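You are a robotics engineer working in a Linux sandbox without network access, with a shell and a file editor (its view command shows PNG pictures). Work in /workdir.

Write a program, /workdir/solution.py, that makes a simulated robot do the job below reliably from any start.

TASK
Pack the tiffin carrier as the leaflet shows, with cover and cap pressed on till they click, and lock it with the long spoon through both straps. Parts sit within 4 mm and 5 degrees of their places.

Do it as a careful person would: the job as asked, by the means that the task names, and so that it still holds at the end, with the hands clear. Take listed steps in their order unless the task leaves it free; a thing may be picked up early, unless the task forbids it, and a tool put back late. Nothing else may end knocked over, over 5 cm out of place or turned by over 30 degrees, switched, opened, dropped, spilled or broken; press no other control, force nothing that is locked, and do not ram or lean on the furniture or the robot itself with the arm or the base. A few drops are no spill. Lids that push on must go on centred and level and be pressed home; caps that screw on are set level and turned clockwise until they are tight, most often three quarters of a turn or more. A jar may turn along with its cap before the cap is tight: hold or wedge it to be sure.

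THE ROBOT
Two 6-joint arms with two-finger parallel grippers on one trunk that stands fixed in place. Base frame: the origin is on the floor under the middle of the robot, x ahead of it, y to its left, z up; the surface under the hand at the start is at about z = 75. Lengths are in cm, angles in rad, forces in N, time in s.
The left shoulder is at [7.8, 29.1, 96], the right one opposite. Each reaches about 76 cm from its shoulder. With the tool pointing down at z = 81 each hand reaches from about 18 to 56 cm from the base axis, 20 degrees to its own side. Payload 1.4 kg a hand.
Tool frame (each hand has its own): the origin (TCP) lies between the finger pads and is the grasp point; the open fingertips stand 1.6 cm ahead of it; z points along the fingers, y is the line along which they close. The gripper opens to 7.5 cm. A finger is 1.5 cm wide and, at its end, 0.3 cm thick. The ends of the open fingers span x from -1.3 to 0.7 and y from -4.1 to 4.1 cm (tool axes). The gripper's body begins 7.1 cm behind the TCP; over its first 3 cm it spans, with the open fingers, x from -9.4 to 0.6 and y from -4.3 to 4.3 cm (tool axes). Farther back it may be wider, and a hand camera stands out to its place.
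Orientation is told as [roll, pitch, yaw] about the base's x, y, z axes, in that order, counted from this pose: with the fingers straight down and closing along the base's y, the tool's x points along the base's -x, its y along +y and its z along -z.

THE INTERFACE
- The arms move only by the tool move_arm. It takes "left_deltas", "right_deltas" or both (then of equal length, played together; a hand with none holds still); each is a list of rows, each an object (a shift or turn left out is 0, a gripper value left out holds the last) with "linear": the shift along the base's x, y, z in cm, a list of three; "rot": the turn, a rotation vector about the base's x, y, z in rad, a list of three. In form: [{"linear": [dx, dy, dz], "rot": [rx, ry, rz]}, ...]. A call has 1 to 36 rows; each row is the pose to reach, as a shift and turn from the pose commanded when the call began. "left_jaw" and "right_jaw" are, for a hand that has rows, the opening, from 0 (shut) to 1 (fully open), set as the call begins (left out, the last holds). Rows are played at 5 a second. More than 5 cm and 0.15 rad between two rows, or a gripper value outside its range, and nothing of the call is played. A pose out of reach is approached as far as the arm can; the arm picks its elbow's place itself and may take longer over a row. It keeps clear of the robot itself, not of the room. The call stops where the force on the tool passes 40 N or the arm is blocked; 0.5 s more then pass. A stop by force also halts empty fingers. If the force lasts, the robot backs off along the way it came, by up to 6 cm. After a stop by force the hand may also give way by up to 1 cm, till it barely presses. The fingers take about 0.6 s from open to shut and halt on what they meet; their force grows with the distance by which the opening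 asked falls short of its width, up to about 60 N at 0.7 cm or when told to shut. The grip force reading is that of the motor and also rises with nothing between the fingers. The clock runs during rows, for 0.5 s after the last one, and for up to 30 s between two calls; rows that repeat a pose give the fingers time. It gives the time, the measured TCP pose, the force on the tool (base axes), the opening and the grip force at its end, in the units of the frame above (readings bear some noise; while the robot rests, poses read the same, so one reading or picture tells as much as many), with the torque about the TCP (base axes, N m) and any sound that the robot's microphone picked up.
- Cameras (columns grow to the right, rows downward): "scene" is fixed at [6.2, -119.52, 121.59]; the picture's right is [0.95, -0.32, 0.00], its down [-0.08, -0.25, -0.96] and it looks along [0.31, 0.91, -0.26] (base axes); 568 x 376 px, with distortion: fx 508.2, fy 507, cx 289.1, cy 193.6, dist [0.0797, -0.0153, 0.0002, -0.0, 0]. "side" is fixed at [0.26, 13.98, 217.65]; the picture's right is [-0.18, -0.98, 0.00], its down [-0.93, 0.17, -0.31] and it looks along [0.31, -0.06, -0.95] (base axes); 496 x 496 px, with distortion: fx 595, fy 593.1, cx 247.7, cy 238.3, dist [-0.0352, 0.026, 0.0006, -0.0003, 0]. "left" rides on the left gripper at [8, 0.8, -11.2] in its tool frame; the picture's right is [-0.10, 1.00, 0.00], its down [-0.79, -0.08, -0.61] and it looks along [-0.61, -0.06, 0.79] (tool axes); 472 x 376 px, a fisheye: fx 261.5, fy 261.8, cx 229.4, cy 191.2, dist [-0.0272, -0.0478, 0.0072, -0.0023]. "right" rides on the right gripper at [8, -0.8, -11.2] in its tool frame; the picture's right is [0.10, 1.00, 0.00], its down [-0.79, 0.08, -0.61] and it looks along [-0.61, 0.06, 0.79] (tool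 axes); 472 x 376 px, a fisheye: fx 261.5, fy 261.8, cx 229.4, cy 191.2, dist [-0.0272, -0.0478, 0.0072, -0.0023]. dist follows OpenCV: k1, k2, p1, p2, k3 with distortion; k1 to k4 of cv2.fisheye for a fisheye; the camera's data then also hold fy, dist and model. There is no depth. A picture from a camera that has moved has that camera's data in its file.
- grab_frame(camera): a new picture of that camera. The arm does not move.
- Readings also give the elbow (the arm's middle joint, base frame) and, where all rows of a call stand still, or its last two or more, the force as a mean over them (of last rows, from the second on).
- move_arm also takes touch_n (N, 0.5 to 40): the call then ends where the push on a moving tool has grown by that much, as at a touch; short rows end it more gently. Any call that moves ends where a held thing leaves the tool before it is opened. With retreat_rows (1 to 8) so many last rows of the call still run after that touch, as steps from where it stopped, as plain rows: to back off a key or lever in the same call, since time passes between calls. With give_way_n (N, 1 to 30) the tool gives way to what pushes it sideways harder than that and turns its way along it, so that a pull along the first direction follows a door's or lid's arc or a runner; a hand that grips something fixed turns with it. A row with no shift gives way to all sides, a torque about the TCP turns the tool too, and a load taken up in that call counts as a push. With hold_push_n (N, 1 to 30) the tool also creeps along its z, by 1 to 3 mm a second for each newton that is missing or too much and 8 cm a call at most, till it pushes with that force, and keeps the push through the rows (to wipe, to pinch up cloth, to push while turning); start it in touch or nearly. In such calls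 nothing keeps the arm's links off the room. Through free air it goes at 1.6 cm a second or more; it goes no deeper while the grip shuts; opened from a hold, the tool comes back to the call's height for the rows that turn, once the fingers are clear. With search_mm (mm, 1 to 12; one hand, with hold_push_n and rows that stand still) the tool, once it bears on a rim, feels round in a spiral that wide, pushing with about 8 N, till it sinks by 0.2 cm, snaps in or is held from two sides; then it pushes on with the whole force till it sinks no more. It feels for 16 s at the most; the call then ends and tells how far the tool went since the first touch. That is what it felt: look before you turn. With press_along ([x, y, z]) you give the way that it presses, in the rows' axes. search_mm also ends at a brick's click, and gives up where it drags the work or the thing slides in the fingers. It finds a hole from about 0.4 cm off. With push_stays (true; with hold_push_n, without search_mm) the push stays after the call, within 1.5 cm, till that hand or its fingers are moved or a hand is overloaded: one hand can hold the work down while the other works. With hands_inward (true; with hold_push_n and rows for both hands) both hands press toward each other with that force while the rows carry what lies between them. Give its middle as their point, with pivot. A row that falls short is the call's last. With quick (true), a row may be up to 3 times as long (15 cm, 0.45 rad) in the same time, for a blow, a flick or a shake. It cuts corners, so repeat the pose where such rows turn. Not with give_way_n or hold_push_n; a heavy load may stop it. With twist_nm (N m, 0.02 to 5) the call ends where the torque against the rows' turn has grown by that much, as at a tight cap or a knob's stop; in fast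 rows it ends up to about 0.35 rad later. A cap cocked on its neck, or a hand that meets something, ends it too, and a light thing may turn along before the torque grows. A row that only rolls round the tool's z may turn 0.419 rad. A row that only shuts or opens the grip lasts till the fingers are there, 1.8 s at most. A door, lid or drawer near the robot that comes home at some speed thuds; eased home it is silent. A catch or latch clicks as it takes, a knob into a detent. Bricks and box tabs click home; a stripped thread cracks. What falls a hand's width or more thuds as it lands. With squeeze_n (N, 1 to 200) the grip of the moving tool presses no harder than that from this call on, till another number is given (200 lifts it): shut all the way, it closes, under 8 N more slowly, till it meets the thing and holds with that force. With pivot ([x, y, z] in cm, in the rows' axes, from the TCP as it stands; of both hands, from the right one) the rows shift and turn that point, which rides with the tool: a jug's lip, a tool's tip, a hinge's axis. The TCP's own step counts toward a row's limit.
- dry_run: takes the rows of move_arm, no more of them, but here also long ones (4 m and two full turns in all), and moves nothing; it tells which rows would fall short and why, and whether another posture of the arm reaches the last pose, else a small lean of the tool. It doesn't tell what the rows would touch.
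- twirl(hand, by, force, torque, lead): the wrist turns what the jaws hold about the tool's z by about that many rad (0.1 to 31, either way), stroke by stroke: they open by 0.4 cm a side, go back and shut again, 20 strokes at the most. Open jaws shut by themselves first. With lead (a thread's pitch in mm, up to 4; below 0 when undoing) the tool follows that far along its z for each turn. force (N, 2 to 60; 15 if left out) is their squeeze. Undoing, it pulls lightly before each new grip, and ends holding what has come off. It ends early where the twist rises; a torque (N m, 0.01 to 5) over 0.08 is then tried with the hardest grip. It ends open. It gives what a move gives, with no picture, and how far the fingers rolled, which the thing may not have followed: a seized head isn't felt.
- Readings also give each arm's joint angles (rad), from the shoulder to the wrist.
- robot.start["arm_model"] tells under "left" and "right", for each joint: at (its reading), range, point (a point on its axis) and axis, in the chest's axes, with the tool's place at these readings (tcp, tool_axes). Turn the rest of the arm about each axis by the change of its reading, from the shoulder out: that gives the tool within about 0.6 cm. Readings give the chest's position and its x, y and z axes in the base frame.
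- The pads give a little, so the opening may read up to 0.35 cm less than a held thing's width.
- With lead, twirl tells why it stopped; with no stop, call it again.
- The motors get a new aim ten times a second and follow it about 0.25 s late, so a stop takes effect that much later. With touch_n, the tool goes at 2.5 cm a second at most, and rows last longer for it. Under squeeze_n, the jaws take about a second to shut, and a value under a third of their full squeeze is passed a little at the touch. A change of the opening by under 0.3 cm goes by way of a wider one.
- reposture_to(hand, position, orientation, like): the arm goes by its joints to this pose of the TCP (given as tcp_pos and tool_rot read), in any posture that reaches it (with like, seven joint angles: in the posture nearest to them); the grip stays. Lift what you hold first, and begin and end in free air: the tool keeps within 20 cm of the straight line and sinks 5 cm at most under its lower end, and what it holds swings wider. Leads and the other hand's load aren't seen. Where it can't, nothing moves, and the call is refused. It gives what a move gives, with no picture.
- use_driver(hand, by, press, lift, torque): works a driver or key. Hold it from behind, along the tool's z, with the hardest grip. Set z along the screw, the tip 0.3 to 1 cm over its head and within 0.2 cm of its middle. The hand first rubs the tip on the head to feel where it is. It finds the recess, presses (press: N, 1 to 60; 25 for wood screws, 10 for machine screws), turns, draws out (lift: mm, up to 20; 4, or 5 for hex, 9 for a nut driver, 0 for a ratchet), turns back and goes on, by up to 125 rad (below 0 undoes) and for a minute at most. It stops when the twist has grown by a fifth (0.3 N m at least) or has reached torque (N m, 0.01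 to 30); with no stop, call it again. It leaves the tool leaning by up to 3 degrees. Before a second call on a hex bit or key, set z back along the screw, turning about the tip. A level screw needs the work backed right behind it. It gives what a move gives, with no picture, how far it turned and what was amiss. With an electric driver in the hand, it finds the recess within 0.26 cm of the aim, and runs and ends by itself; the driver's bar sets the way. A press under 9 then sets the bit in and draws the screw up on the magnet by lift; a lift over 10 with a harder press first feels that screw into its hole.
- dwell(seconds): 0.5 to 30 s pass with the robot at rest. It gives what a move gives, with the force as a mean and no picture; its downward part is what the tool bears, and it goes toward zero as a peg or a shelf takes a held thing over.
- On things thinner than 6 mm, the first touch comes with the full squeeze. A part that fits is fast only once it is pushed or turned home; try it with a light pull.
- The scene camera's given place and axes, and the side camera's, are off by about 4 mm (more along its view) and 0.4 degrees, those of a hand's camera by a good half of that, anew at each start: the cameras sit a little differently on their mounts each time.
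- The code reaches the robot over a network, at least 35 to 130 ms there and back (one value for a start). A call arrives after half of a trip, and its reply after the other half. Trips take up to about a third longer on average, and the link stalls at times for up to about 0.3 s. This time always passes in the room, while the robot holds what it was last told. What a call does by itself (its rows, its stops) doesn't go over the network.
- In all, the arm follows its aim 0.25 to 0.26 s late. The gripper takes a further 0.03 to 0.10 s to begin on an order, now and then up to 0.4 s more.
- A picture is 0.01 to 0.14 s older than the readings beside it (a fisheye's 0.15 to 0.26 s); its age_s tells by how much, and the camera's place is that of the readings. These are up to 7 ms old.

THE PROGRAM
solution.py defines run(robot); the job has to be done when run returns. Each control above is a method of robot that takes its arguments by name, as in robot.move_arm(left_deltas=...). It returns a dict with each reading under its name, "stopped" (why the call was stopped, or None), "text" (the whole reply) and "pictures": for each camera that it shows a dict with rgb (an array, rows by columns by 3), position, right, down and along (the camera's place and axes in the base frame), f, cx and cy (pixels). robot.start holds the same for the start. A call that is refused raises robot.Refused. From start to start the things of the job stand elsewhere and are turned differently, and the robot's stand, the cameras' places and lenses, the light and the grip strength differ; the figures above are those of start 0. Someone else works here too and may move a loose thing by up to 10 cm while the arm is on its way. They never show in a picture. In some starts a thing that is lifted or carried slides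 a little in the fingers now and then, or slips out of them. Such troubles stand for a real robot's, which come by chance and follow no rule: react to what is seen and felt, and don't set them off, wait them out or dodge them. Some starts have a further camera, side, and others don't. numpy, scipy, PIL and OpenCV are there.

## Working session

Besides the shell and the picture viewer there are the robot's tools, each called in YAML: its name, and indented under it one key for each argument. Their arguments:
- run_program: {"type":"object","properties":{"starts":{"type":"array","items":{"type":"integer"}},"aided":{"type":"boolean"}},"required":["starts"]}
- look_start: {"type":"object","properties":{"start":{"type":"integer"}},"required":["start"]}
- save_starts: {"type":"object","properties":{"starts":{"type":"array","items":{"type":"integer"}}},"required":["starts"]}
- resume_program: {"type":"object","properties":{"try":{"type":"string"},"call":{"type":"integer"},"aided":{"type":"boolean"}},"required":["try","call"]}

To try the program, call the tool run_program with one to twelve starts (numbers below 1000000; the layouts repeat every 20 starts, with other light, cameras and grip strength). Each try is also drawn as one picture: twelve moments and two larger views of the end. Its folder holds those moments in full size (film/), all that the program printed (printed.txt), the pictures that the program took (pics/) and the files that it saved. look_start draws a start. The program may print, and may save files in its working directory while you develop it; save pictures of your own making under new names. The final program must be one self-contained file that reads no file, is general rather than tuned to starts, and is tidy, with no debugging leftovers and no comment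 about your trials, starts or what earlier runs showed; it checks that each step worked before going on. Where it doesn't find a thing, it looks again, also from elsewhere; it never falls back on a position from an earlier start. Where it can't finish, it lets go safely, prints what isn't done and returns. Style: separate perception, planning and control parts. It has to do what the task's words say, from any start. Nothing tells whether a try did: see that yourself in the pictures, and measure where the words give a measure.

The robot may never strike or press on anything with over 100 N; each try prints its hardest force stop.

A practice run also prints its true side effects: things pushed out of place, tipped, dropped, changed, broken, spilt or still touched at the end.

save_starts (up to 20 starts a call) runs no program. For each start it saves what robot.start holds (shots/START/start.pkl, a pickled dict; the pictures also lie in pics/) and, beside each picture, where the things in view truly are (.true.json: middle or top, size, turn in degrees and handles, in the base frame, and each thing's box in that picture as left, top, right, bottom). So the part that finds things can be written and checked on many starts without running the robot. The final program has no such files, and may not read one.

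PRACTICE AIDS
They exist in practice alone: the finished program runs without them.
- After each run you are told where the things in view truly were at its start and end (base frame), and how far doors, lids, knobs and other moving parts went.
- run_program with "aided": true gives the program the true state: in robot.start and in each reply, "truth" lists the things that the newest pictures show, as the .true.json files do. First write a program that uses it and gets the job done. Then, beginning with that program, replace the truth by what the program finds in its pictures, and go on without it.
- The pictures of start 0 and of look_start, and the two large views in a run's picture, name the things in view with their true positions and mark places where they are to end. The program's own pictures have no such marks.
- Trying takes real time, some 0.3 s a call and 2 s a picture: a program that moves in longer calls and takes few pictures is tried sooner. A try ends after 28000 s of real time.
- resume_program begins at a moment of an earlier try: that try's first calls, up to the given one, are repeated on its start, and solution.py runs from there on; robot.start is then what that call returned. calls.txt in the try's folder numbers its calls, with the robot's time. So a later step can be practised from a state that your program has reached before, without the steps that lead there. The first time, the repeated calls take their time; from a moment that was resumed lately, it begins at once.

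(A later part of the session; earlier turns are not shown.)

```bash
cd /workdir; cat src/h_grips.py src/i_plan.py
```

```text
# ======================================================================================
# Planning 1: where the parts belong, how they can be gripped, and what room they take.
# ======================================================================================

WIDTHS = {'frame': 0.3, 'cover': 2 * KNOB_RADIUS, 'cap': 2 * CAP_RADIUS, 'pot': 2 * POT_RADIUS, 'lid': 0.78,
          'spoon': 2 * BOWL_RADII[1], **{tin: 0.3 for tin in TINS}}
MASSES = {'frame': 0.35, 'dal': 0.21, 'cover': 0.02, 'rice': 0.19, 'bread': 0.1, 'pot': 0.03, 'cap': 0.01, 'lid': 0.08, 'spoon': 0.03}
GRIP_SPARE, RELEASE_SPARE = 2.0, 1.0
TIN_MOUTH = np.vstack([ring(4.5, z, 110) for z in (2.2, 3.1)] + [ring(radius, TIN_HEIGHT, 110) for radius in np.arange(4.5, 6.1, 0.25)])
SPOON_RESTS = corners((-6, 4.3), np.linspace(-1.6, 1.6, 5), (-0.2, -0.8))


def grip_at(point, heading, lean, tip, roll=0.0):
    """The tool's pose with its pads on a point and its fingertips at a height."""
    R = tool_axes(heading, lean, roll)
    height = tip + 1.6 * np.cos(lean) + 0.7 * abs(np.sin(lean)) + 2 * abs(np.sin(roll))
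    return pose(point + R[:, 2] * (height - point[2]) / R[2, 2], R)


@functools.lru_cache(None)
def grips_of(name):
    """Tool poses in the thing's axes, and a cost for how much less sure each grip is."""
    leans, sides, grips = (0.0, 0.15, 0.3, 0.45, 0.6, 0.75), (np.pi / 2, -np.pi / 2), []
    if name in TINS:
        for side, off, way, lean in itertools.product(sides, (-0.35, -0.17, 0, 0.17, 0.35), sides, leans):
            wall = turn(Z * (side + off)) @ (4.62, 0, 3.3)
            grips.append((grip_at(wall, side + off + way, lean, 2.5), abs(off) + 3 * (lean - 0.3) ** 2))
    elif name in ROUND:
        height, tips = {'cover': (1.0, (0.58,)), 'cap': (0.6, (0.22, 0.4)), 'pot': (1.9, (1.2, 1.6))}[name]
        for heading, lean, tip in itertools.product(np.arange(24) * np.pi / 12, (-0.15,) + leans, tips):
            grips.append((grip_at(Z * height, heading, lean, tip), 4 * (lean - 0.2) ** 2 + 3 * (tip - tips[0])))
    elif name == 'lid':
        grips = [(grip_at(Z * LID_BAR, way, lean, 2.2), 3 * (lean - 0.2) ** 2) for way in sides for lean in leans]
    elif name == 'frame':
        for x, way, lean in itertools.product((1, -1), sides, leans + (0.9,)):
            grips.append((grip_at(np.array([x * np.mean(STRAP_FACES), 0, 12.8]), way, lean, 11.6), 3 * (lean - 0.3) ** 2))
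    else:
        for way, off, lean, (roll, tip) in itertools.product((np.pi, 0), (0, 0.3, -0.3, 0.55, -0.55), leans[1:],
                                                             ((0, -1.15), (0.15, -1.15), (-0.15, -1.15), (0, -0.6), (0, -0.33))):
            cost = 3 * abs(off) + 12 * abs(roll) + (3 * (lean - 0.45) ** 2 if tip < -1 else 2 + 6 * (tip + 0.6) + 3 * lean)
            grips.append((grip_at(BOWL, way + off, lean, tip, roll), cost))
    return np.array([grip for grip, _ in grips]), np.array([cost for _, cost in grips])


def odd_grips(name, place):
    """The same for a cap or pot in any attitude: across its width, or across the top of a cap that stands on edge."""
    axis, middle, grips = place[:3, 2], apply(place, Z * HEIGHTS[name] / 2), []
    top = middle + RADII[name] * unit(Z - axis * axis[2])
    for heading, lean in itertools.product(np.arctan2(axis[1], axis[0]) + np.arange(24) * np.pi / 12, np.arange(-0.6, 0.8, 0.15)):
        ahead, across = turn(Z * heading).T[:2]
        askew = abs(across @ axis)
        if askew < 0.3:
            for depth, off in itertools.product((0.1, 0.35, 0.7), (0, 0.3, -0.3, 0.6, -0.6)):
                grips.append((grip_at(middle + off * ahead, heading, lean, middle[2] - depth - RADII[name] * askew),
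                              20 * askew ** 2 + 6 * off ** 2 + 6 * (0.7 - depth) * (1.1 - abs(axis[2]))))
        elif askew > 0.85 and name == 'cap' and abs(lean) < 0.4:
            for depth, off in itertools.product((0.25, 0.5, 0.8, 1.2), (0, 0.3, -0.3)):
                grips.append((grip_at(top + off * across, heading, lean, top[2] - depth), 10 * (1 - askew) + 3 * (1.2 - depth) + 3 * lean ** 2))
    return inverse(place) @ np.array([grip for grip, _ in grips]), np.array([cost for _, cost in grips])


def width_of(name, grip):
    """How wide a thing is between the fingers."""
    return CAP_HEIGHT if name == 'cap' and abs(grip[2, 1]) > 0.7 else WIDTHS[name]


def unsteadiness(name, tilts):
    """A cost for letting go of a cap or pot that is tilted; it is 6 where it would no longer fall upright."""
    return 6 * np.square(tilts / np.arctan2(RADII[name], HEIGHTS[name] / 2))


def drag_of(name, places):
    """How far a tilted cap or pot has to be dragged on its lowest edge to turn upright between the fingers; not at all if it would fall so."""
    tilts = np.arccos(np.clip(places[..., 2:3, 2], -1, 1))
    return -unit(places[..., :3, 2] * (1, 1, 0)) * RADII[name] * (tilts - 0.4) * (unsteadiness(name, tilts) > 4.5)


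@functools.lru_cache(None)
def cloud_of(name):
    """Points on those parts of a thing that a hand could run into."""
    if name == 'frame':
        heights = np.linspace(0.6, STRAP_TOP, 19)
        return np.vstack([corners((5.65, -5.65), (-0.8, 0.8), heights), ring(PLATE_RADIUS, PLATE, 16)])
    if name == 'spoon':
        return np.vstack([spaced((-8, 0, 0.1), (5, 0, 0.1), 0.8), corners((SPOON_TIP,), (-0.3, 0.3), (0.1,)), ring(1, 0, 10) * BOWL_RADII + BOWL])
    if name == 'lid':
        return np.vstack([ring(LID_RADIUS, 0.5, 24), corners((6.2, -6.2), (-1.2, 1.2), (0.7,)),
                          corners((0,), np.linspace(-2.3, 2.3, 6), (2.4, LID_BAR + 0.3))])
    if name in TINS:
        rolls = corners((-2, -1, 0, 1, 2), (-3.1, -2.4, 2.4, 3.1), (1.7,) if name == 'bread' else ())
        return np.vstack([ring(TIN_RADIUS, TIN_HEIGHT, 32), ring(TIN_RADIUS, 1.5, 16), corners((6.2, -6.2), (-1.2, 1.2), TIN_EARS[1:]), rolls])
    if name == 'cover':
        return np.vstack([ring(COVER_RADIUS, COVER_HEIGHT, 24), ring(KNOB_RADIUS, KNOB_TOP, 6)])
    return np.vstack([ring(RADII[name], HEIGHTS[name], 16), ring(RADII[name], 0, 16)])


@functools.lru_cache(None)
def bulk_of(name):
    """A convex solid around a thing."""
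    points = cloud_of(name)
    outline = points[ConvexHull(points[:, :2]).vertices][::2 if name != 'spoon' else 1]
    ends = points[np.abs(points[:, 0]) > 5.5]
    zs = (-0.5, 0.3) if name == 'spoon' else (0, points[:, 2].max())
    return Block(np.vstack([np.vstack([outline, ends]) * (1, 1, 0) + Z * z for z in zs]))


def spine_of(name):
    """Points within a thing's radius of which all of it lies, seen from above."""
    return spaced((-8, 0, 0), (7.5, 0, 0), 1.5) if name == 'spoon' else np.zeros((1, 3))


def seat_poses(name):
    """The equally good poses of a part in the axes of what it sits on."""
    yaws = np.arange(24) * np.pi / 12 if name in ROUND else (0, np.pi)
    return np.array([upright((0, 0, 0), yaw) @ pose(SEATS[name][1]) for yaw in yaws])


def seat_error(name, local):
    """How far a part, posed in the axes of what it sits on, is shifted and turned from its seat."""
    miss = min((twist_between(seat, local) for seat in seat_poses(name)), key=lambda twist: np.linalg.norm(twist[3:]))
    return float(np.linalg.norm(miss[:3])), tilt_of(local) if name in ROUND else float(np.linalg.norm(miss[3:]))


def awkwardness(name, seats):
    """A cost, by hand and seat, for feeding the spoon in from another side than the hand's own, where the other hand can't watch."""
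    return 3 * (name == 'spoon') * np.square(1 - np.multiply.outer((1, -1), seats[..., 1, 0]))


def gates_of(name):
    """The narrow places on a part's way in: how far before the seat each comes, and the points of the part that meet it."""
    if name == 'spoon':
        return [(x - SPOON_TIP - SEATS[name][1][0], SPOON_TIP * X[None]) for x in (STRAP_FACES[1], -STRAP_FACES[0])]
    if name in EARED:
        ear = (LID_EARS if name == 'lid' else TIN_EARS)[0]
        return [(STRAP_TOP - ear - seat_height(name), corners((5.6, -5.6), (0,), (ear,)))]
    return [({'cover': TIN_HEIGHT, 'pot': RING_TOP, 'cap': POT_HEIGHT}[name] - SEATS[name][1][2], ring(RADII[name], 0, 8))]


def run_up(name):
    """The straight way by which a part comes to its seat, from the seat back to its start, in the part's axes."""
    if name == 'spoon':
        return X * (gates_of(name)[0][0] + 2.5)
    return Z * ((seat_height('lid') + 1.5 if name in ROLLING else STRAP_TOP + 1.2) - seat_height(name))


# ======================================================================================
# Planning 2: choosing hands, grips, free spots and routes.
# ======================================================================================

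def gaps(solids, places, points, reach=4.0):
    """For each place of a set of convex solids, about how far the nearest of some points is, up to a reach."""
    corner = np.vstack([solid.points for solid in solids])
    middle, half = (corner.max(0) + corner.min(0)) / 2, np.ptp(corner, axis=0) / 2 + reach
    least = np.full(len(places), reach)
    for first in range(0, len(places), 200):
        some = places[first:first + 200]
        centres = some[:, :3, :3] @ middle + some[:, :3, 3]
        near = points[(np.abs(points - centres.mean(0)) < np.abs(centres - centres.mean(0)).max(0) + np.linalg.norm(half)).all(1)]
        local = (some[:, :3, :3].transpose(0, 2, 1) @ (near.T - centres[:, :, None])).astype(np.float32)
        place, point = np.nonzero((np.abs(local) < half[:, None]).all(1))
        within = (local[place, :, point] + middle).T
        for solid in solids:
            np.minimum.at(least, first + place, (solid.planes[:, :3] @ within + solid.planes[:, 3:]).max(0))
    return least


def vertices(solids, places):
    points = np.vstack([solid.points[solid.hull.vertices] for solid in solids])
    return points @ places[:, :3, :3].transpose(0, 2, 1) + places[:, None, :3, 3]


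def tightness(gap, least, comfortable):
    """No cost where there is comfortable room, 3 at the least room, endless below that."""
    return np.where(gap > least, 3 * np.square(np.clip((comfortable - gap) / (comfortable - least), 0, 1)), np.inf)


def spines(name, poses):
    return spine_of(name) @ poses[:, :3, :3].transpose(0, 2, 1) + poses[:, None, :3, 3]


def free_room(name, poses, points):
    """How far the nearest of some points would be from a thing in each pose."""
    return KDTree(points[:, :2]).query(spines(name, poses)[..., :2])[0].min(1) - RADII[name]


class Lattice:
    """The ways between two tool poses. A node gives the share of the swing round the arm's foot, the distance from it, and the height."""
    MOVES = [move for move in itertools.product((0, 1), (-1, 0, 1), (-1, 0, 1)) if any(move)]

    def __init__(self, start, target, foot):
        self.foot = foot
        (self.bearing, r0, z0, self.yaw, self.tilt), (bearing, r1, z1, yaw, tilt) = self._polar(start), self._polar(target)
        self.swing, self.spin, self.retilt = bearing - self.bearing, yaw - self.yaw, turn_of(self.tilt.T @ tilt)
        self.scales = np.array([np.linalg.norm([45 * self.swing, 14 * self.spin, *(20 * self.retilt), 0.1]), 1, 1])
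        axes = np.linspace(0, 1, int(self.scales[0] / 3) + 2), self._levels(r0, r1, np.arange(18, 63, 3.0)), self._levels(z0, z1, np.arange(78, 104, 2.0))
        self.nodes = np.stack(np.meshgrid(*axes, indexing='ij'), -1).reshape(-1, 3)
        self.first, self.last = self.nearest(np.arange(len(self.nodes)), np.array([(0, r0, z0), (1, r1, z1)]))
        index = np.pad(np.arange(len(self.nodes)).reshape([len(axis) for axis in axes]), 1, constant_values=-1)
        links = np.hstack([(index.ravel(), np.roll(index, np.negative(move), (0, 1, 2)).ravel()) for move in self.MOVES])
        self.links = links[:, (links >= 0).all(0)]

    def _polar(self, tool):
        """Bearing, distance and height from the foot, the heading beyond that bearing, and the tilt that is left."""
        x, y = tool[:2, 3] - self.foot[:2]
        bearing, heading = np.arctan2(y, x), np.arctan2(-tool[0, 1], tool[1, 1])
        return bearing, np.hypot(x, y), tool[2, 3], wrap(heading - bearing), turn(-Z * heading) @ tool[:3, :3]

    @staticmethod
    def _levels(a, b, regular):
        return np.unique(np.append(regular[np.minimum(np.abs(regular - a), np.abs(regular - b)) > 0.8], (a, b)))

    def tools(self, nodes):
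        share, distance, height = nodes.T
        bearing = self.bearing + share * self.swing
        places = np.stack([self.foot[0] + distance * np.cos(bearing), self.foot[1] + distance * np.sin(bearing), height], -1)
        tilts = self.tilt @ Rotation.from_rotvec(share[:, None] * self.retilt).as_matrix()
        return poses_of(places, about(2, bearing + self.yaw + share * self.spin) @ tilts)

    def nearest(self, among, points):
        return np.array(among)[np.linalg.norm((self.nodes[among] - points[:, None]) * self.scales, axis=-1).argmin(1)]

    def cheapest(self, tolls):
        """The numbers of the nodes on the cheapest way, or None."""
        a, b = self.links[:, np.isfinite(tolls[self.links]).all(0)]
        places = np.column_stack([self.tools(self.nodes)[:, :3, 3], 0.5 * self.scales[0] * self.nodes[:, 0]])
        costs = (np.linalg.norm(places[a] - places[b], axis=1) + 1e-6) * (tolls[a] + tolls[b])
        before = dijkstra(csr_matrix((costs, (a, b)), (len(tolls),) * 2), indices=self.first, return_predecessors=True)[1]
        path = [self.last]
        while before[path[0]] >= 0:
            path.insert(0, before[path[0]])
        return path if path[0] == self.first else None

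    def rounded(self, path, passes):
        """Steps of about a centimetre along a way, with its corners rounded."""
        keys = self.nodes[path]
        lengths = np.append(0, np.cumsum(np.linalg.norm(np.diff(keys, axis=0) * self.scales, axis=1) + 1e-6))
        steps = np.stack([np.interp(np.linspace(0, lengths[-1], int(lengths[-1]) + 3), lengths, column) for column in keys.T], -1)
        for _ in range(passes):
            steps[1:-1] = (steps[:-2] + steps[1:-1] + steps[2:]) / 3
        return steps


class Transfer:
    """A thing, the hand and grip to take it with, and the pose to bring it to, if that is known yet; final if that is its seat."""

    def __init__(self, name, hand, grip, goal, cost, final=False, spare=GRIP_SPARE):
        self.name, self.hand, self.grip, self.goal, self.cost, self.final, self.spare = name, hand, grip, goal, cost, final, spare


class Planner:
    HOVER, BERTH = 6.0, 3.0
    WRIST = Block(corners((-8.8, 2.9), (-3.7, 3.7), (-10, 2.6)))

    def __init__(self, world):
        self.world = world
        self.fixtures, self.barred, self.failed = np.zeros((0, 3)), [], []

    def distrust(self, name, grips):
        """A cost, by hand and grip, for being like a grip that has failed."""
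        costs = np.zeros((len(HANDS), len(grips)))
        for transfer in self.failed:
            alike = np.linalg.norm((grips - transfer.grip)[:, :3, :3], axis=(1, 2)) < 0.4
            costs[HANDS.index(transfer.hand)] += 0.6 * alike * (transfer.name == name)
< truncated lines 266-430 >
        """The best way to take up a part that lies oddly, with a grip that lets it be turned upright; or None."""
        place, points, options = self.world.pose(name), self.obstacles(but=[name]), []
        if self.world.parent[name] is not None:
            points = np.vstack([points, apply(self.world.pose('bread'), TIN_MOUTH)])
        grips, costs = odd_grips(name, place)
        ups = np.array([tool_axes(0, lean, roll)[2] for lean in np.arange(-0.6, 0.8, 0.15) for roll in (-0.75, 0, 0.75)])
        tools, widths = place @ grips, np.array([width_of(name, grip) for grip in grips])
        costs = costs + self.distrust(name, grips) + unsteadiness(name, np.arccos(np.clip((grips[:, 2, :3] @ ups.T).max(1), -1, 1))) / 2
        costs += [np.maximum(self.strain(hand, tools), self.strain(hand, pose(Z * self.lift(name)) @ tools)) for hand in HANDS]
        for width, spare in itertools.product(set(widths), (GRIP_SPARE, 1.4, 0.9)):
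            chosen = np.flatnonzero((widths == width) & np.isfinite(costs).any(0))
            for opening in (width, width + spare / 2):
                chosen = chosen[gaps(hand_solids(opening), tools[chosen], points) > 0.05] if len(chosen) else chosen
            if len(chosen):
                around = np.vstack([points, apply(place, cloud_of(name))])
                total = costs[:, chosen] + np.max([self.crowding(pose(Z * rise) @ tools[chosen], width + spare, around) for rise in (0, 0.7, 2, 4)], 0)
                total += self.brushing(tools[chosen], points) + self.blindness(name, tools[chosen], self.obstacles(but=[name]))
                hand, best = np.unravel_index(np.argmin(total), total.shape)
                options.append(Transfer(name, HANDS[hand], grips[chosen[best]], None, float(total[hand, best]) - spare / 2, spare=spare))
        return min((option for option in options if np.isfinite(option.cost)), key=lambda option: option.cost, default=None)

    def to_topple(self, name):
        """The best way to put a held cap or pot down aslant, so that it falls upright or else at least onto its side; or None."""
        local, others = self.world.local[name], self.obstacles(but=[name])
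        slants = np.array([pose(0 * Z, tool_axes(0, lean, roll) @ local[:3, :3])
                           for lean in np.arange(-0.9, 1.0, 0.1) for roll in np.arange(-0.9, 1.0, 0.15)])
        slants[:, :2, 3], slants[:, 2, 3] = -slants[:, :2, 2] * HEIGHTS[name] / 2, -(slants[:, 2, :3] @ cloud_of(name).T).min(1)
        spots = self.spots(name, 4.0, np.arange(12) * np.pi / 6)
        crowded = tightness(free_room(name, spots, others), 2.5, 7.0)
        costs = unsteadiness(name, np.arccos(np.clip(slants[:, 2, 2], -1, 1)))
        costs += self.crowding(pose(Z * TABLE) @ slants @ inverse(local), WIDTHS[name] + RELEASE_SPARE, others[:0])
        best = np.argsort(costs)[:8]
        way = np.linalg.norm(spots[:, :3, 3] - self.world.pose(name)[:3, 3], axis=1)
        again = np.min([self.strain(hand, np.array([grip_at(place, 0, 0.2, TABLE) for place in spots[:, :3, 3]])) for hand in HANDS], 0)
        goals, costs = (spots[:, None] @ slants[best]).reshape(-1, 4, 4), ((crowded + again + 0.02 * way)[:, None] + costs[best]).ravel()
        dragged = poses_of(goals[:, :3, 3] + 1.6 * drag_of(name, goals), goals[:, :3, :3])
        leaving = self.effort(name, dragged, Z * self.HOVER, RELEASE_SPARE, others)[HANDS.index(self.world.parent[name]), :, 0]
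        return self.to_any(name, goals, costs + np.minimum(leaving, 12))

    def toward_seat(self, name):
        """The next transfer for a part: to its seat, or else to a spot from which that is easier."""
        for other in set(self.world.held()) - {name}:
            return self.to_spot(other)
        if self.lies_oddly(name):
            return self.to_hand(name)
        direct = None if self.held_amiss(name) else self.to_seat(name)
        if direct and (self.world.parent[name] is not None or direct.cost < (12 if name == 'spoon' else 4)):
            return direct
        if name in self.world.held():
            return self.to_spot(name) or (self.to_topple(name) if name in ROLLING else None)
        relay = self.to_spot(name, self.seating(name, self.obstacles(but=[name]))[1].min(1))
        if relay and (direct is None or relay.cost + 2 < direct.cost):
            return relay
        return direct or self.clear_around(name)

    def clear_around(self, name):
        """Takes the nearest loose part away from a thing that can't be gripped."""
        place = self.world.pose(name)[:3, 3]
        near = sorted((np.linalg.norm(self.world.pose(other)[:3, 3] - place), other) for other in self.loose() if other not in (name, 'spoon'))
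        return next(filter(None, (self.to_spot(other, shunned=place) for distance, other in near if distance < 16)), None)

    def loose(self):
        return [name for name in ORDER if self.world.parent[name] is None]

    def spots(self, name, step, yaws):
        """Poses in which a thing would stand level, on the table or on a board; the spoon's are a little above that."""
        world, radius = self.world, RADII[name] + 0.8
        boards = np.vstack(world.board_corners())
        low, high = boards.min(0) + (2.5, 4, 0), boards.max(0) - (0, 4, 0)
        poses = np.array([upright(place, yaw) for place in corners(*map(np.arange, low[:2], high[:2], (step, step)), (TABLE,)) for yaw in yaws])
        points = spines(name, poses)
        inside = world.over_boards(points)
        level = (inside > radius).all(1) | (inside < -radius).all(1)
        within = (points[..., :2] >= low[:2] - 0.01).all(-1) & (points[..., 1] < high[1]) & (world.beyond_boards(points) < -radius - 1)
        poses[:, 2, 3] += BOARD * (inside[:, 0] > 0) + 2.0 * (name == 'spoon')
        return poses[level & within.all(1)]

    def station_costs(self, stations):
        """For poses of the frame: how hard it is to bring every part there."""
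        total, middle = np.zeros(len(stations)), upright((36, 0, TABLE), np.pi / 2)
        for name in self.loose():
            grips, grip_costs = grips_of(name)
            seats = pose(Z * (seat_height(name) - SEATS[name][1][2])) @ seat_poses(name)[::3 if name in ROUND else 1]
            tools = (middle @ seats)[:, None] @ grips
            fitting = self.crowding(tools.reshape(-1, 4, 4), WIDTHS[name] + RELEASE_SPARE, apply(middle, cloud_of('frame'))).reshape(tools.shape[:2])
            picking = np.minimum(self.picking(name, self.obstacles(but=[name, 'frame'])), grip_costs + (25 if name == 'spoon' else 5))
            easiest = np.full(len(stations), 40.0)
            for hand, costs, awkward in zip(HANDS, picking[:, None] + fitting, awkwardness(name, stations[:, None] @ seats)):
                best = np.argsort(costs.ravel())[:150]
                seat, grip = np.unravel_index(best, costs.shape)
                ends = [stations[:, None] @ (seats[seat] @ pose(share * run_up(name)) @ grips[grip]) for share in (0, 1)]
                starts = (stations[:, None] @ seats[seat] @ pose(run_up(name)))[..., :3, 3]
                strains = np.maximum(*(self.strain(hand, end) for end in ends))
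                easiest = np.minimum(easiest, (costs.ravel()[best] + strains + awkward[:, seat] + self.overhang(starts)).min(1))
            total += easiest
        return total

    def toward_station(self):
        """The next transfer that gets the frame to a good place to work at; None once it stands at one."""
        for other in set(self.world.held()) - {'frame'}:
            return self.to_spot(other)
        world, stations = self.world, self.spots('frame', 2.0, np.arange(8) * np.pi / 8)
        rooms = {name: free_room('frame', stations, apply(world.pose(name), cloud_of(name))) for name in self.loose()}
        crowded = sum(np.minimum(tightness(room, 2.0, 4.5), np.inf if name == 'spoon' else 3.0) for name, room in rooms.items())
        stations, crowded = stations[crowded < 7], crowded[crowded < 7]
        *costs, staying = self.station_costs(np.concatenate([stations, world.pose('frame')[None]]))
        way = np.linalg.norm(stations[:, :3, 3] - world.pose('frame')[:3, 3], axis=1)
        costs = costs + crowded + 1.5 * (stations[:, 2, 3] > TABLE) + 0.05 * way
        move = self.to_any('frame', np.concatenate([stations, stations @ upright((0, 0, 0), np.pi)]), np.tile(costs, 2))
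        if self.stands_level('frame') and (move is None or staying < move.cost + 2):
            return None
        for name in self.loose():
            if move and world.parent['frame'] is None and free_room('frame', move.goal[None], apply(world.pose(name), cloud_of(name)))[0] < 2.0:
                return self.to_spot(name, shunned=move.goal[:3, 3])
        return move

    def arm_points(self, hand):
        """Points on a hand, on what it holds and on its forearm."""
        world = self.world
        tool, joints, _ = world.kinematics[hand].chain(world.true_joints(hand))
        links = [spaced(a, b, 3) + side for a, b in zip(joints[2:4], joints[3:5]) for side in 4 * np.vstack([np.eye(3), -np.eye(3)])]
        held = [apply(world.pose(name), cloud_of(name)) for name in world.children(hand)]
        own = np.vstack([spaced(a, b, 4, 0) for solid in hand_solids(world.postures[hand].opening) for a, b, _, _ in solid.edges()])
        return np.vstack([apply(world.pose(hand), own), *links, *held])

    def wrist_gap(self, hand, tools, points, reach=4.0):
        return gaps([self.WRIST], self.world.kinematics[hand].wrist(tools), points, reach)

    def hand_gap(self, hand, tools, opening, points, reach):
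        """How near some points are to a hand and its wrist, at each pose."""
        return np.minimum(gaps(hand_solids(opening), tools, points, reach), self.wrist_gap(hand, tools, points, reach))

    def clearance(self, hand, tools, opening, points, other_arm):
        """The least room, at each pose, around a hand and what it holds; the other arm needs a wider berth than the things."""
        room = [self.hand_gap(hand, tools, opening, points, 4.0), self.hand_gap(hand, tools, opening, other_arm, 4.0 + self.BERTH) - self.BERTH,
                self.floor_gap(vertices(hand_solids(opening), tools))]
        for name in self.world.children(hand):
            places = tools @ self.world.local[name]
            room += [gaps([bulk_of(name)], places, points), self.floor_gap(vertices([bulk_of(name)], places))]
        return np.min(room, 0)

    def hazard(self, hand, tools, opening):
        """A cost for passing low near things that may have been moved, and for carrying where a fall would do harm."""
        world = self.world
        body = vertices(hand_solids(opening), tools)
        lowest, cost = body[..., 2].min(1), 0.5 * self.trespass(body)
        for name in world.children(hand):
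            load = vertices([bulk_of(name)], tools @ world.local[name])
            lowest = np.minimum(lowest, load[..., 2].min(1))
            cost += np.clip(0.4 * (self.floor_gap(load) - 3), 0, 2) + self.overhang(load.mean(1), 0.6)
        near = [np.clip(apply(world.pose(name), cloud_of(name))[:, 2].max() + 2 - lowest, 0, 1)
                * (np.linalg.norm(tools[:, :2, 3] - world.pose(name)[:2, 3], axis=1) < 17) for name in self.loose()]
        return cost + 2.5 * np.max(near, 0, initial=0)

    def route(self, hand, target, opening):
        """Tool poses from here to a target, round the arm's foot, by the way of least toll; or None."""
        lattice = Lattice(self.world.pose(hand), target, self.world.kinematics[hand].base)
        around, ends = (self.obstacles(), self.arm_points(other_hand(hand))), np.array([self.world.pose(hand), target])
        end_gaps, least_room = self.clearance(hand, ends, opening, *around), min(0.03, self.room(hand, ends).min() - 0.01)

        def tolls(tools, slack):
            """The cost of each centimetre at some poses. Right above its ends a way may be as narrow as it is there."""
            room, toll = self.room(hand, tools), np.full(len(tools), np.inf)
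            tools, reached = tools[room > least_room], room > least_room
            gap = self.clearance(hand, tools, opening, *around)
            aside = np.linalg.norm(tools[:, None, :2, 3] - ends[:, :2, 3], axis=-1) + 0.3 * np.abs(tools[:, None, 2, 3] - ends[:, 2, 3])
            narrow = np.where(gap > np.minimum((end_gaps + 0.4 * aside).min(1), 1.0) - slack, 3 * np.square(np.maximum(3 - gap, 0)), np.inf)
            toll[reached] = 1 + narrow + 20 * np.maximum(0.2 - room[reached], 0) + self.hazard(hand, tools, opening)
            return toll
        toll = tolls(lattice.tools(lattice.nodes), 0.1)
        for _ in range(8):
            path = lattice.cheapest(toll)
            if path is None:
                break
            for rounding in (8, 2):
                steps = lattice.rounded(path, rounding)
                blocked = np.isinf(tolls(lattice.tools(steps), 0.55))
                if not blocked.any():
                    return lattice.tools(steps)
            toll[lattice.nearest(path[1:-1] or path, steps[blocked])] = np.inf
        return None

    def viewpoints(self, hand, point, distance, count, taken=(), across=0 * X, shunned=None):
        """Tool poses from which the camera sees a point clear of the fingers: from different sides, apart from where some views
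        were taken, if possible across a direction, and well away from some points."""
        world, foot = self.world, self.world.kinematics[hand].base
        outward = np.arctan2(*(point - foot)[1::-1])
        tools, costs = [], []
        for yaw, lean, farther in itertools.product(np.linspace(-1.5, 1.5, 11), (0.1, 0.3, 0.5, 0.7), (0, 5, 10, 16)):
            R = tool_axes(outward + yaw, lean)
            tools.append(pose(point - R @ (world.mounts[hand][:3, 3] + (distance + farther) * unit(np.array([-0.27, 0, 1]))), R))
            level = np.linalg.norm(across) * 3 * (0.7 - lean)
            costs.append(0.2 * abs(yaw) + 0.2 * farther + lean + level + 4 * (turn(Z * (outward + yaw))[:, 0] @ across) ** 2)
        tools, chosen, opening = np.array(tools), [], world.postures[hand].opening
        room = self.clearance(hand, tools, opening, self.obstacles(), self.arm_points(other_hand(hand)))
        costs = costs + self.strain(hand, tools) + tightness(room, 1.5, 4)
        if shunned is not None:
            costs += tightness(self.hand_gap(hand, tools, opening, shunned, 10.0), 4.5, 10)
        costs += 0.2 * np.maximum(24 - np.linalg.norm(tools[:, :2, 3] - foot[:2], axis=1), 0)
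        for view in taken:
            costs += 0.3 * np.maximum(12 - np.linalg.norm((tools @ world.mounts[hand] - view.picture.given)[:, :3, 3], axis=1), 0)
        while len(chosen) < count and np.isfinite(costs.min()):
            chosen.append(tools[np.argmin(costs)])
            costs[np.abs(tools[:, :3, 1] @ chosen[-1][:3, 1]) > 0.8] = np.inf
        return chosen


def other_hand(hand):
    return HANDS[hand == HANDS[0]]
```

View /workdir/tmp/a.jpg

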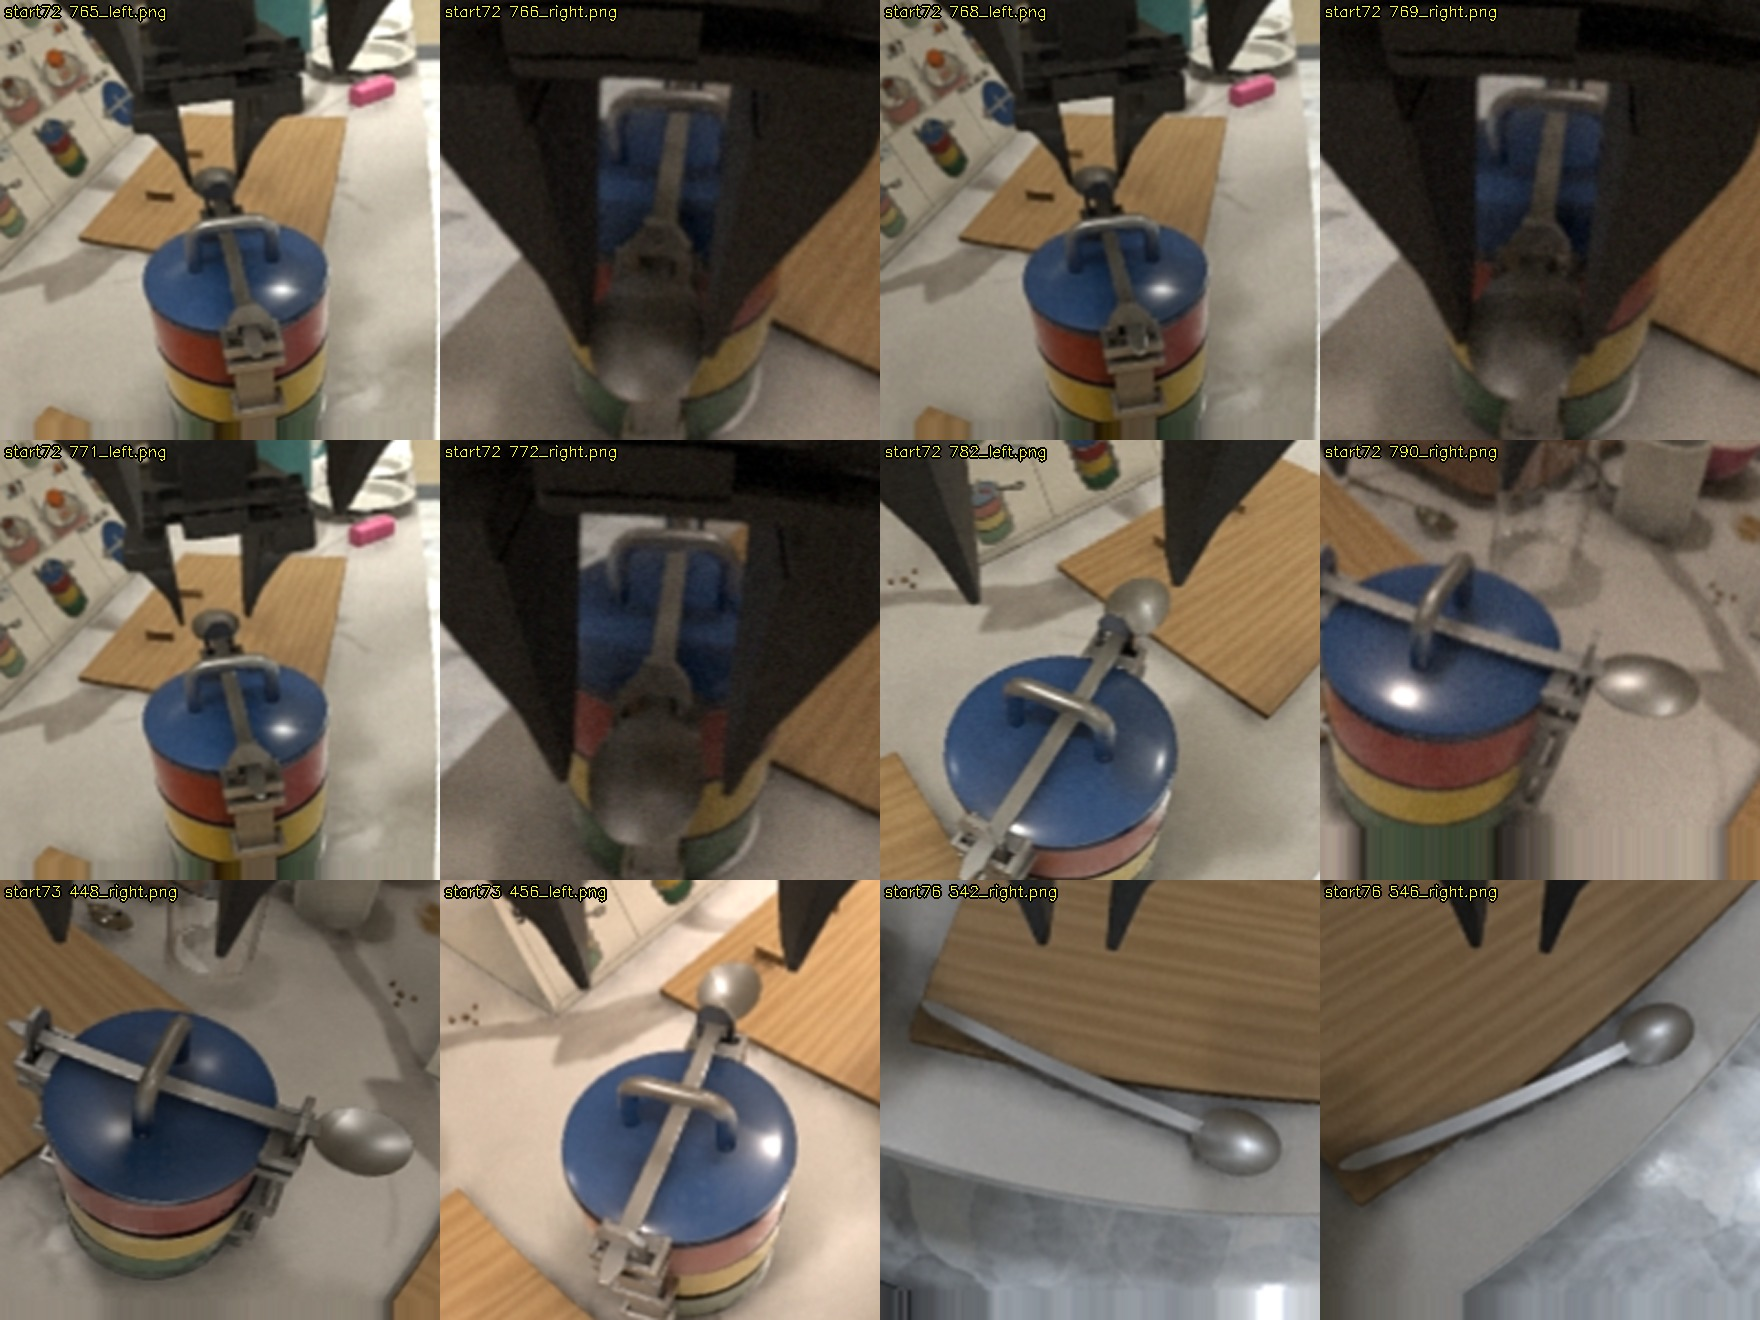

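```bash
cd /workdir; awk '/def distrust/{f=1} /def to_topple/{f=0} f' src/i_plan.py | head -150
```

```text
    def distrust(self, name, grips):
        """A cost, by hand and grip, for being like a grip that has failed."""
        costs = np.zeros((len(HANDS), len(grips)))
        for transfer in self.failed:
            alike = np.linalg.norm((grips - transfer.grip)[:, :3, :3], axis=(1, 2)) < 0.4
            costs[HANDS.index(transfer.hand)] += 0.6 * alike * (transfer.name == name)
        return costs

    def held_amiss(self, name):
        """Whether a thing is in a grip that has failed more than once, or the pot in one so low that the fingers would meet its ring."""
        holder, grip = self.world.parent[name], self.grips(name)[0]
        if holder not in HANDS:
            return False
        low = name == 'pot' and vertices(hand_solids(WIDTHS[name])[:4], grip)[..., 2].min() < gates_of(name)[0][0] + 0.05
        return low or self.distrust(name, grip)[HANDS.index(holder), 0] > 1

    def joints(self, hand, tools):
        """The true joint angles for tool poses in the room."""
        return self.world.kinematics[hand].solve(inverse(self.world.stand(hand)) @ tools)

    def room(self, hand, tools):
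        """How much spare the arm has, in rad at its joints; its own body and the poses that it could not pass count alike."""
        arm = self.world.kinematics[hand]
        room = np.minimum(arm.room(self.joints(hand, tools) - self.world.joint_error(hand)), 0.07 * arm.body_gap(tools))
        for barred in (tool for holder, tool in self.barred if holder == hand):
            room = np.minimum(room, 0.07 * (np.linalg.norm((tools - barred) * (6, 6, 6, 1), axis=(-2, -1)) - 1.5))
        return room

    def strain(self, hand, tools):
        return tightness(self.room(hand, tools), 0.06, 0.35)

    def obstacles(self, but=()):
        world = self.world
        clouds = [apply(world.pose(name), cloud_of(name)) for name in world.local
                  if name not in BOARDS and name not in but and world.parent[name] not in HANDS]
        return np.vstack(clouds + [self.fixtures])

    def floor_gap(self, points):
        return (points[..., 2] - TABLE - BOARD * (self.world.over_boards(points) > -0.25)).min(-1)

    def footroom(self, hand, tool):
        """How far a hand could sink from a pose till it, or what it holds, meets the table or a board."""
        world = self.world
        points = [vertices([bulk_of(name)], (tool @ world.local[name])[None]) for name in world.children(hand)]
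        return float(self.floor_gap(np.hstack(points + [vertices(hand_solids(world.postures[hand].opening), tool[None])]))[0])

    def trespass(self, points):
        """Beyond the boards stand other things, which are not mapped."""
        beyond = self.world.beyond_boards(points) - 1 - 0.4 * np.maximum(points[..., 2] - TABLE - 10, 0)
        return 0.15 * np.square(np.maximum(beyond, 0)).max(-1)

    def overhang(self, points, care=0.1):
        """A cost for holding a thing where it would fall off the table, and with some care for where it might bounce off."""
        short = self.world.before_boards(points)
        return np.clip(short, 0, 6) + care * np.clip(short + 0.7 * (points[..., 2] - TABLE - 2), 0, 10)

    def crowding(self, tools, opening, points):
        """A cost, by pose, for the gripper being close to some points or to the table."""
        solids = hand_solids(opening)
        body = vertices(solids[4:], tools)
        return (tightness(gaps(solids, tools, points), 0.2, 1.8) + tightness(self.floor_gap(body), 0.8, 3) + self.trespass(body)
                + tightness(self.floor_gap(vertices(solids[:4], tools)), 0.08, 0.15))

    def brushing(self, tools, points):
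        """The same, by hand and pose, for the wrist."""
        return np.array([tightness(self.wrist_gap(hand, tools, points), 1.0, 3.5) for hand in HANDS])

    def blindness(self, name, tools, points):
        """A cost, by pose, for some points being in the way of the camera as it comes down on a cap or pot."""
        if name not in ROLLING:
            return 0.0
        place, eyes = self.world.pose(name)[:3, 3], (tools @ self.world.mounts[HANDS[0]])[:, :3, 3] + Z * 4
        return 5 * np.clip(1.9 - KDTree(points).query(np.linspace(place, eyes, 16)[3:])[0].min(0), 0, 1)

    def grips(self, name):
        """The grips to choose from, with their costs by hand; a held thing has only the one."""
        holder = self.world.parent[name]
        if holder in HANDS:
            return inverse(self.world.local[name])[None], np.array([[0 if hand == holder else np.inf] for hand in HANDS])
        grips, costs = grips_of(name)
        return grips, costs + self.distrust(name, grips)

    def lift(self, name):
        """How far straight up the fingers have to go from a thing to be clear."""
        return self.HOVER if self.world.parent[name] is None or name == 'spoon' else max(self.HOVER, run_up(name)[2])

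    def headroom(self, hand):
        """How far an empty hand should rise to be above the things around it."""
        tool, points = self.world.pose(hand), self.obstacles()
        near = points[np.linalg.norm(points[:, :2] - tool[:2, 3], axis=1) < 7]
        rises = np.arange(0, near[:, 2].max(initial=TABLE + 3) + 3.5 - tool[2, 3], 0.5)
        return max((rise for rise in rises if self.room(hand, shifted(tool, Z * rise)) > 0.02), default=0.0)

    def stands_level(self, name):
        return self.world.parent[name] is None and tilt_of(self.world.pose(name)) < 0.03

    def effort(self, name, places, way, spare, points=None):
        """The cost, by hand, place and grip, of holding a thing anywhere on a straight way from these places."""
        tools = places[:, None] @ self.grips(name)[0]
        ways = np.reshape(way, (-1, 1, 3)) + 0 * tools[..., :3, 3]
        _, first, back = np.unique(np.round(tools.reshape(-1, 16), 2) + 0.0, axis=0, return_index=True, return_inverse=True)
        shape, tools, ways = tools.shape[:2], tools.reshape(-1, 4, 4)[first], ways.reshape(-1, 3)[first]

        def at(share, chosen=slice(None)):
            moved = tools[chosen].copy()
            moved[:, :3, 3] += share * ways[chosen]
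            return moved
        costs = np.array([np.maximum(self.strain(hand, at(0)), self.strain(hand, at(1))) for hand in HANDS])
        useful = np.isfinite(costs).any(0)
        if points is not None and useful.any():
            shares = np.linspace(0, 1, int(np.linalg.norm(ways[0]) / 2.5) + 2)
            costs[:, useful] += np.max([self.crowding(at(share, useful), WIDTHS[name] + spare, points) for share in shares], 0)
            costs[:, useful] += self.brushing(at(0, useful), points)
        return costs[:, back.ravel()].reshape((2,) + shape)

    def picking(self, name, points):
        """The cost, by hand and grip, of taking a thing up from where it is."""
        (grips, costs), place = self.grips(name), self.world.pose(name)
        if self.world.parent[name] in HANDS:
            return costs
        return costs + self.blindness(name, place @ grips, points) + self.effort(name, place[None], Z * self.lift(name), GRIP_SPARE, points)[:, 0]

    def seating(self, name, points):
        seats = self.world.pose(SEATS[name][0]) @ seat_poses(name)
        costs = self.effort(name, seats, seats[:, :3, :3] @ run_up(name), RELEASE_SPARE, points)
        return seats, costs + (self.overhang((seats @ pose(run_up(name)))[:, :3, 3]) + awkwardness(name, seats))[..., None]

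    def _best(self, name, costs, goals, final=False):
        hand, goal, grip = np.unravel_index(np.argmin(costs), costs.shape)
        cost = float(costs[hand, goal, grip])
        return Transfer(name, HANDS[hand], self.grips(name)[0][grip], goals[goal], cost, final) if np.isfinite(cost) else None

    def to_seat(self, name):
        """The best way to take a part straight to its seat, or None."""
        points = self.obstacles(but=[name])
        seats, costs = self.seating(name, points)
        return self._best(name, costs + self.picking(name, points)[:, None], seats, final=True)

    def to_any(self, name, goals, extra):
        """The best way to put a thing down at one of some goals, each with a cost of its own, or None."""
        if not len(goals):
            return None
        points = self.obstacles(but=[name])
        costs = self.picking(name, points)[:, None] + extra[:, None]
        rough = (costs + self.effort(name, goals, Z * self.HOVER, RELEASE_SPARE)).min((0, 2))
        for chosen in np.split(np.argsort(rough), (16, 48, 112))[:3]:
            if np.isfinite(rough[chosen]).any():
                best = self._best(name, costs[:, chosen] + self.effort(name, goals[chosen], Z * self.HOVER, RELEASE_SPARE, points), goals[chosen])
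                if best:
                    return best
```

```bash
cd /workdir; cat src/o_handling.py
```

```text
# ======================================================================================
# Control 5: taking things up and putting them down.
# ======================================================================================

class Handling:
    def __init__(self, watch):
        self.watch, self.rig, self.world, self.planner = watch, watch.rig, watch.world, watch.planner
        self.fitting, self.clicked, self.put_down = None, set(), set()

    def confirm(self, hand, name):
        self.world.shake(name, 0.08)
        view = self.rig.look(hand)
        if self.watch.observe(view, [name])[0] <= GOOD:
            self.watch.lost.add(name)
            raise Trouble('the %s is not where it was' % name)
        if name == 'cap' and right_way_round(self.world, [view]) < -1:
            self.world.revise(name, overturn(name))
            raise Trouble('the cap lies the other way up')
        if self.world.parent[name] is None:
            self.world.settle(name)

    def holds(self, hand, name):
        width = width_of(name, inverse(self.world.pose(name)) @ self.world.pose(hand))
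        return max(0.4 * width, width - 1.0) < self.rig.arms[hand].opening < width + 0.6

    def is_home(self, name):
        """Whether a part was last seen at its seat, and clicked if it has to."""
        if self.world.parent[name] != SEATS[name][0] or name in self.watch.lost or (name in PRESSED and name not in self.clicked):
            return False
        shift, turned = seat_error(name, self.world.local[name])
        return name in PRESSED or (shift < 0.36 and turned < 0.075)

    def sink(self, hand, tool, beyond, free):
        """Lowers the open fingers to a pose, aiming some way beyond it, and further if they stay short of it."""
        for further in (0, 0.2, 0.4):
            self.rig.go(hand, shifted(tool, -Z * (beyond + further)), 0.5, free=free and not further)
            short = (self.world.pose(hand) - tool)[2, 3]
            if short < 0.12:
                break
        if short > 0.5:
            raise Trouble('the fingers are held up')

    def pick(self, transfer):
        rig, world, name, hand, grip = self.rig, self.world, transfer.name, transfer.hand, transfer.grip

        def above(height):
            return shifted(world.pose(name) @ grip, Z * height)
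        self.watch.park(other_hand(hand))
        clear = apply(world.pose(name), cloud_of(name))[:, 2].max() - apply(above(0), (0.7, 0, 1.6))[2] + 0.8
        top, odd = max(self.planner.lift(name), clear + 1), transfer.goal is None
        rig.travel(hand, above(top), width_of(name, grip) + transfer.spare, (hand, np.array([above(top), above(top / 2), above(0)])))
        self.confirm(hand, name)
        for height in np.linspace(top, clear, int((top - clear) / 5.5) + 2)[1:]:
            rig.go(hand, above(height))
            self.confirm(hand, name)
        rig.trim(hand, above(clear), np.eye(4), (0.15, 0.1, 0.3, 0.03, 0.03, 0.02), -Z)
        rig.go(hand, above(0.9), 0.8, free=not odd)
        feeling = name == 'spoon' or (odd and width_of(name, grip) > CAP_HEIGHT)
        self.sink(hand, above(0), 0.4 if feeling else 0.1 * (name == 'cap'), free=not feeling)
        rig.grip(hand, 0)
        if not self.holds(hand, name):
            self.watch.lost.add(name)
            raise Trouble('the fingers missed the %s' % name)
        rise = (1.2 if name == 'frame' else 2.5) if world.parent[name] is None else odd * top
        world.attach(name, hand)
        world.shake(name, 0.5 if odd else 0.15)
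        rig.arms[hand].bear(MASSES[name], apply(world.local[name], Z))
        if rise:
            rig.go(hand, shifted(world.pose(hand), Z * rise), 0.8, free=not odd)
        if self.watch.glance([hand], name)[name] <= GOOD:
            raise Trouble('the %s is not seen in the hand' % name)

    def release(self, hand, name, parent):
        rig, world = self.rig, self.world
        world.attach(name, parent)
        rig.arms[hand].bear(0.0)
        rig.grip(hand, max(rig.arms[hand].opening, WIDTHS[name] - 0.3) + RELEASE_SPARE, squeeze_n=Arm.FULL_SQUEEZE)
        world.shake(name, 0.1)

    def set_down(self, transfer):
        rig, world, name, hand = self.rig, self.world, transfer.name, transfer.hand

        def above(height):
            return shifted(transfer.goal, Z * height) @ inverse(world.local[name])
        self.watch.park(other_hand(hand))
        rig.travel(hand, above(1.5))
        self.watch.glance([hand], name)
        if free_room(name, transfer.goal[None], self.planner.obstacles())[0] < 0.5:
            raise Trouble('the spot for the %s is no longer free' % name)
        ground = -self.planner.footroom(hand, above(0)) if name == 'spoon' else 0.0
        rig.go(hand, above(ground + 0.3), 0.5)
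        rig.arms[hand].bear(0.0)
        rig.go(hand, above(ground - 0.3), 0.4, free=False)
        if name in ROLLING and drag_of(name, transfer.goal).any():
            rig.line(hand, shifted(world.pose(hand), drag_of(name, transfer.goal) - 1.3 * Z), 0.25, free=False, squeeze_n=4)
        if self.planner.held_amiss(name):
            self.watch.lost.add(name)
        self.release(hand, name, None)
        self.put_down.add(name)
        aslant = tilt_of(transfer.goal) > 0.01
        if aslant or name == 'spoon':
            world.lower(name, 0.3)
        if aslant:
            self.watch.lost.add(name)
            rig.go(hand, world.pose(hand) @ pose(-2.5 * Z), 0.6)
        rig.go(hand, shifted(world.pose(hand), Z * Planner.HOVER))
        if not aslant:
            self.confirm(hand, name)

    def leave_here(self, name):
        """Brings a held thing over the table, lowers it till it touches something, and lets go of it."""
        rig, world, hand = self.rig, self.world, self.world.parent[name]
        short = world.before_boards(spines(name, world.pose(name)[None])).max()
        if short > 0:
            rig.go(hand, shifted(world.pose(hand), X * short), 0.5, touch_n=10)
        rig.line(hand, shifted(world.pose(hand), -Z * self.planner.footroom(hand, world.pose(hand))), 0.5, free=False, touch_n=5)
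        self.release(hand, name, None)

    def seat(self, transfer):
        self.fitting = Fitting(self.watch, transfer)
        self.fitting.bring_in()
        self.leave_seated()

    def leave_seated(self):
        """Lets go of a part at its seat, draws the hand away and looks how the part sits."""
        fitting, self.fitting = self.fitting, None
        name, hand = fitting.name, fitting.hand
        if self.rig.arms[hand].clicked:
            self.clicked.add(name)
        self.release(hand, name, fitting.base)
        seen = self.watch.glance(fitting.eyes, name, 'frame')[name]
        self.rig.go(hand, shifted(self.world.pose(hand), Z * self.planner.lift(name)), 1.0)
        if max(seen, self.watch.glance(fitting.eyes, name, 'frame')[name]) <= GOOD:
            self.watch.lost.add(name)

    def recover(self):
        """After a trouble: finds out what the hands still hold, and gets them up into free air."""
        rig, world = self.rig, self.world
        for hand in HANDS:
            rig.steady(hand)
            for name in world.children(hand):
                rig.grip(hand, 0)
                if not self.holds(hand, name):
                    rig.arms[hand].bear(0.0)
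                    world.lower(name, 3.0)
                    self.watch.lost.add(name)
        fitting = self.fitting
        if fitting and world.parent[fitting.name] == fitting.hand:
            if fitting.name in PRESSED and rig.arms[fitting.hand].clicked:
                self.leave_seated()
            else:
                fitting.withdraw()
        self.fitting = None
        for hand in HANDS:
            if not world.children(hand):
                rig.grip(hand, max(rig.arms[hand].opening, 1.5))
                rise = self.planner.headroom(hand)
                if rise > 0:
                    rig.go(hand, shifted(world.pose(hand), Z * rise), 1.0)
```

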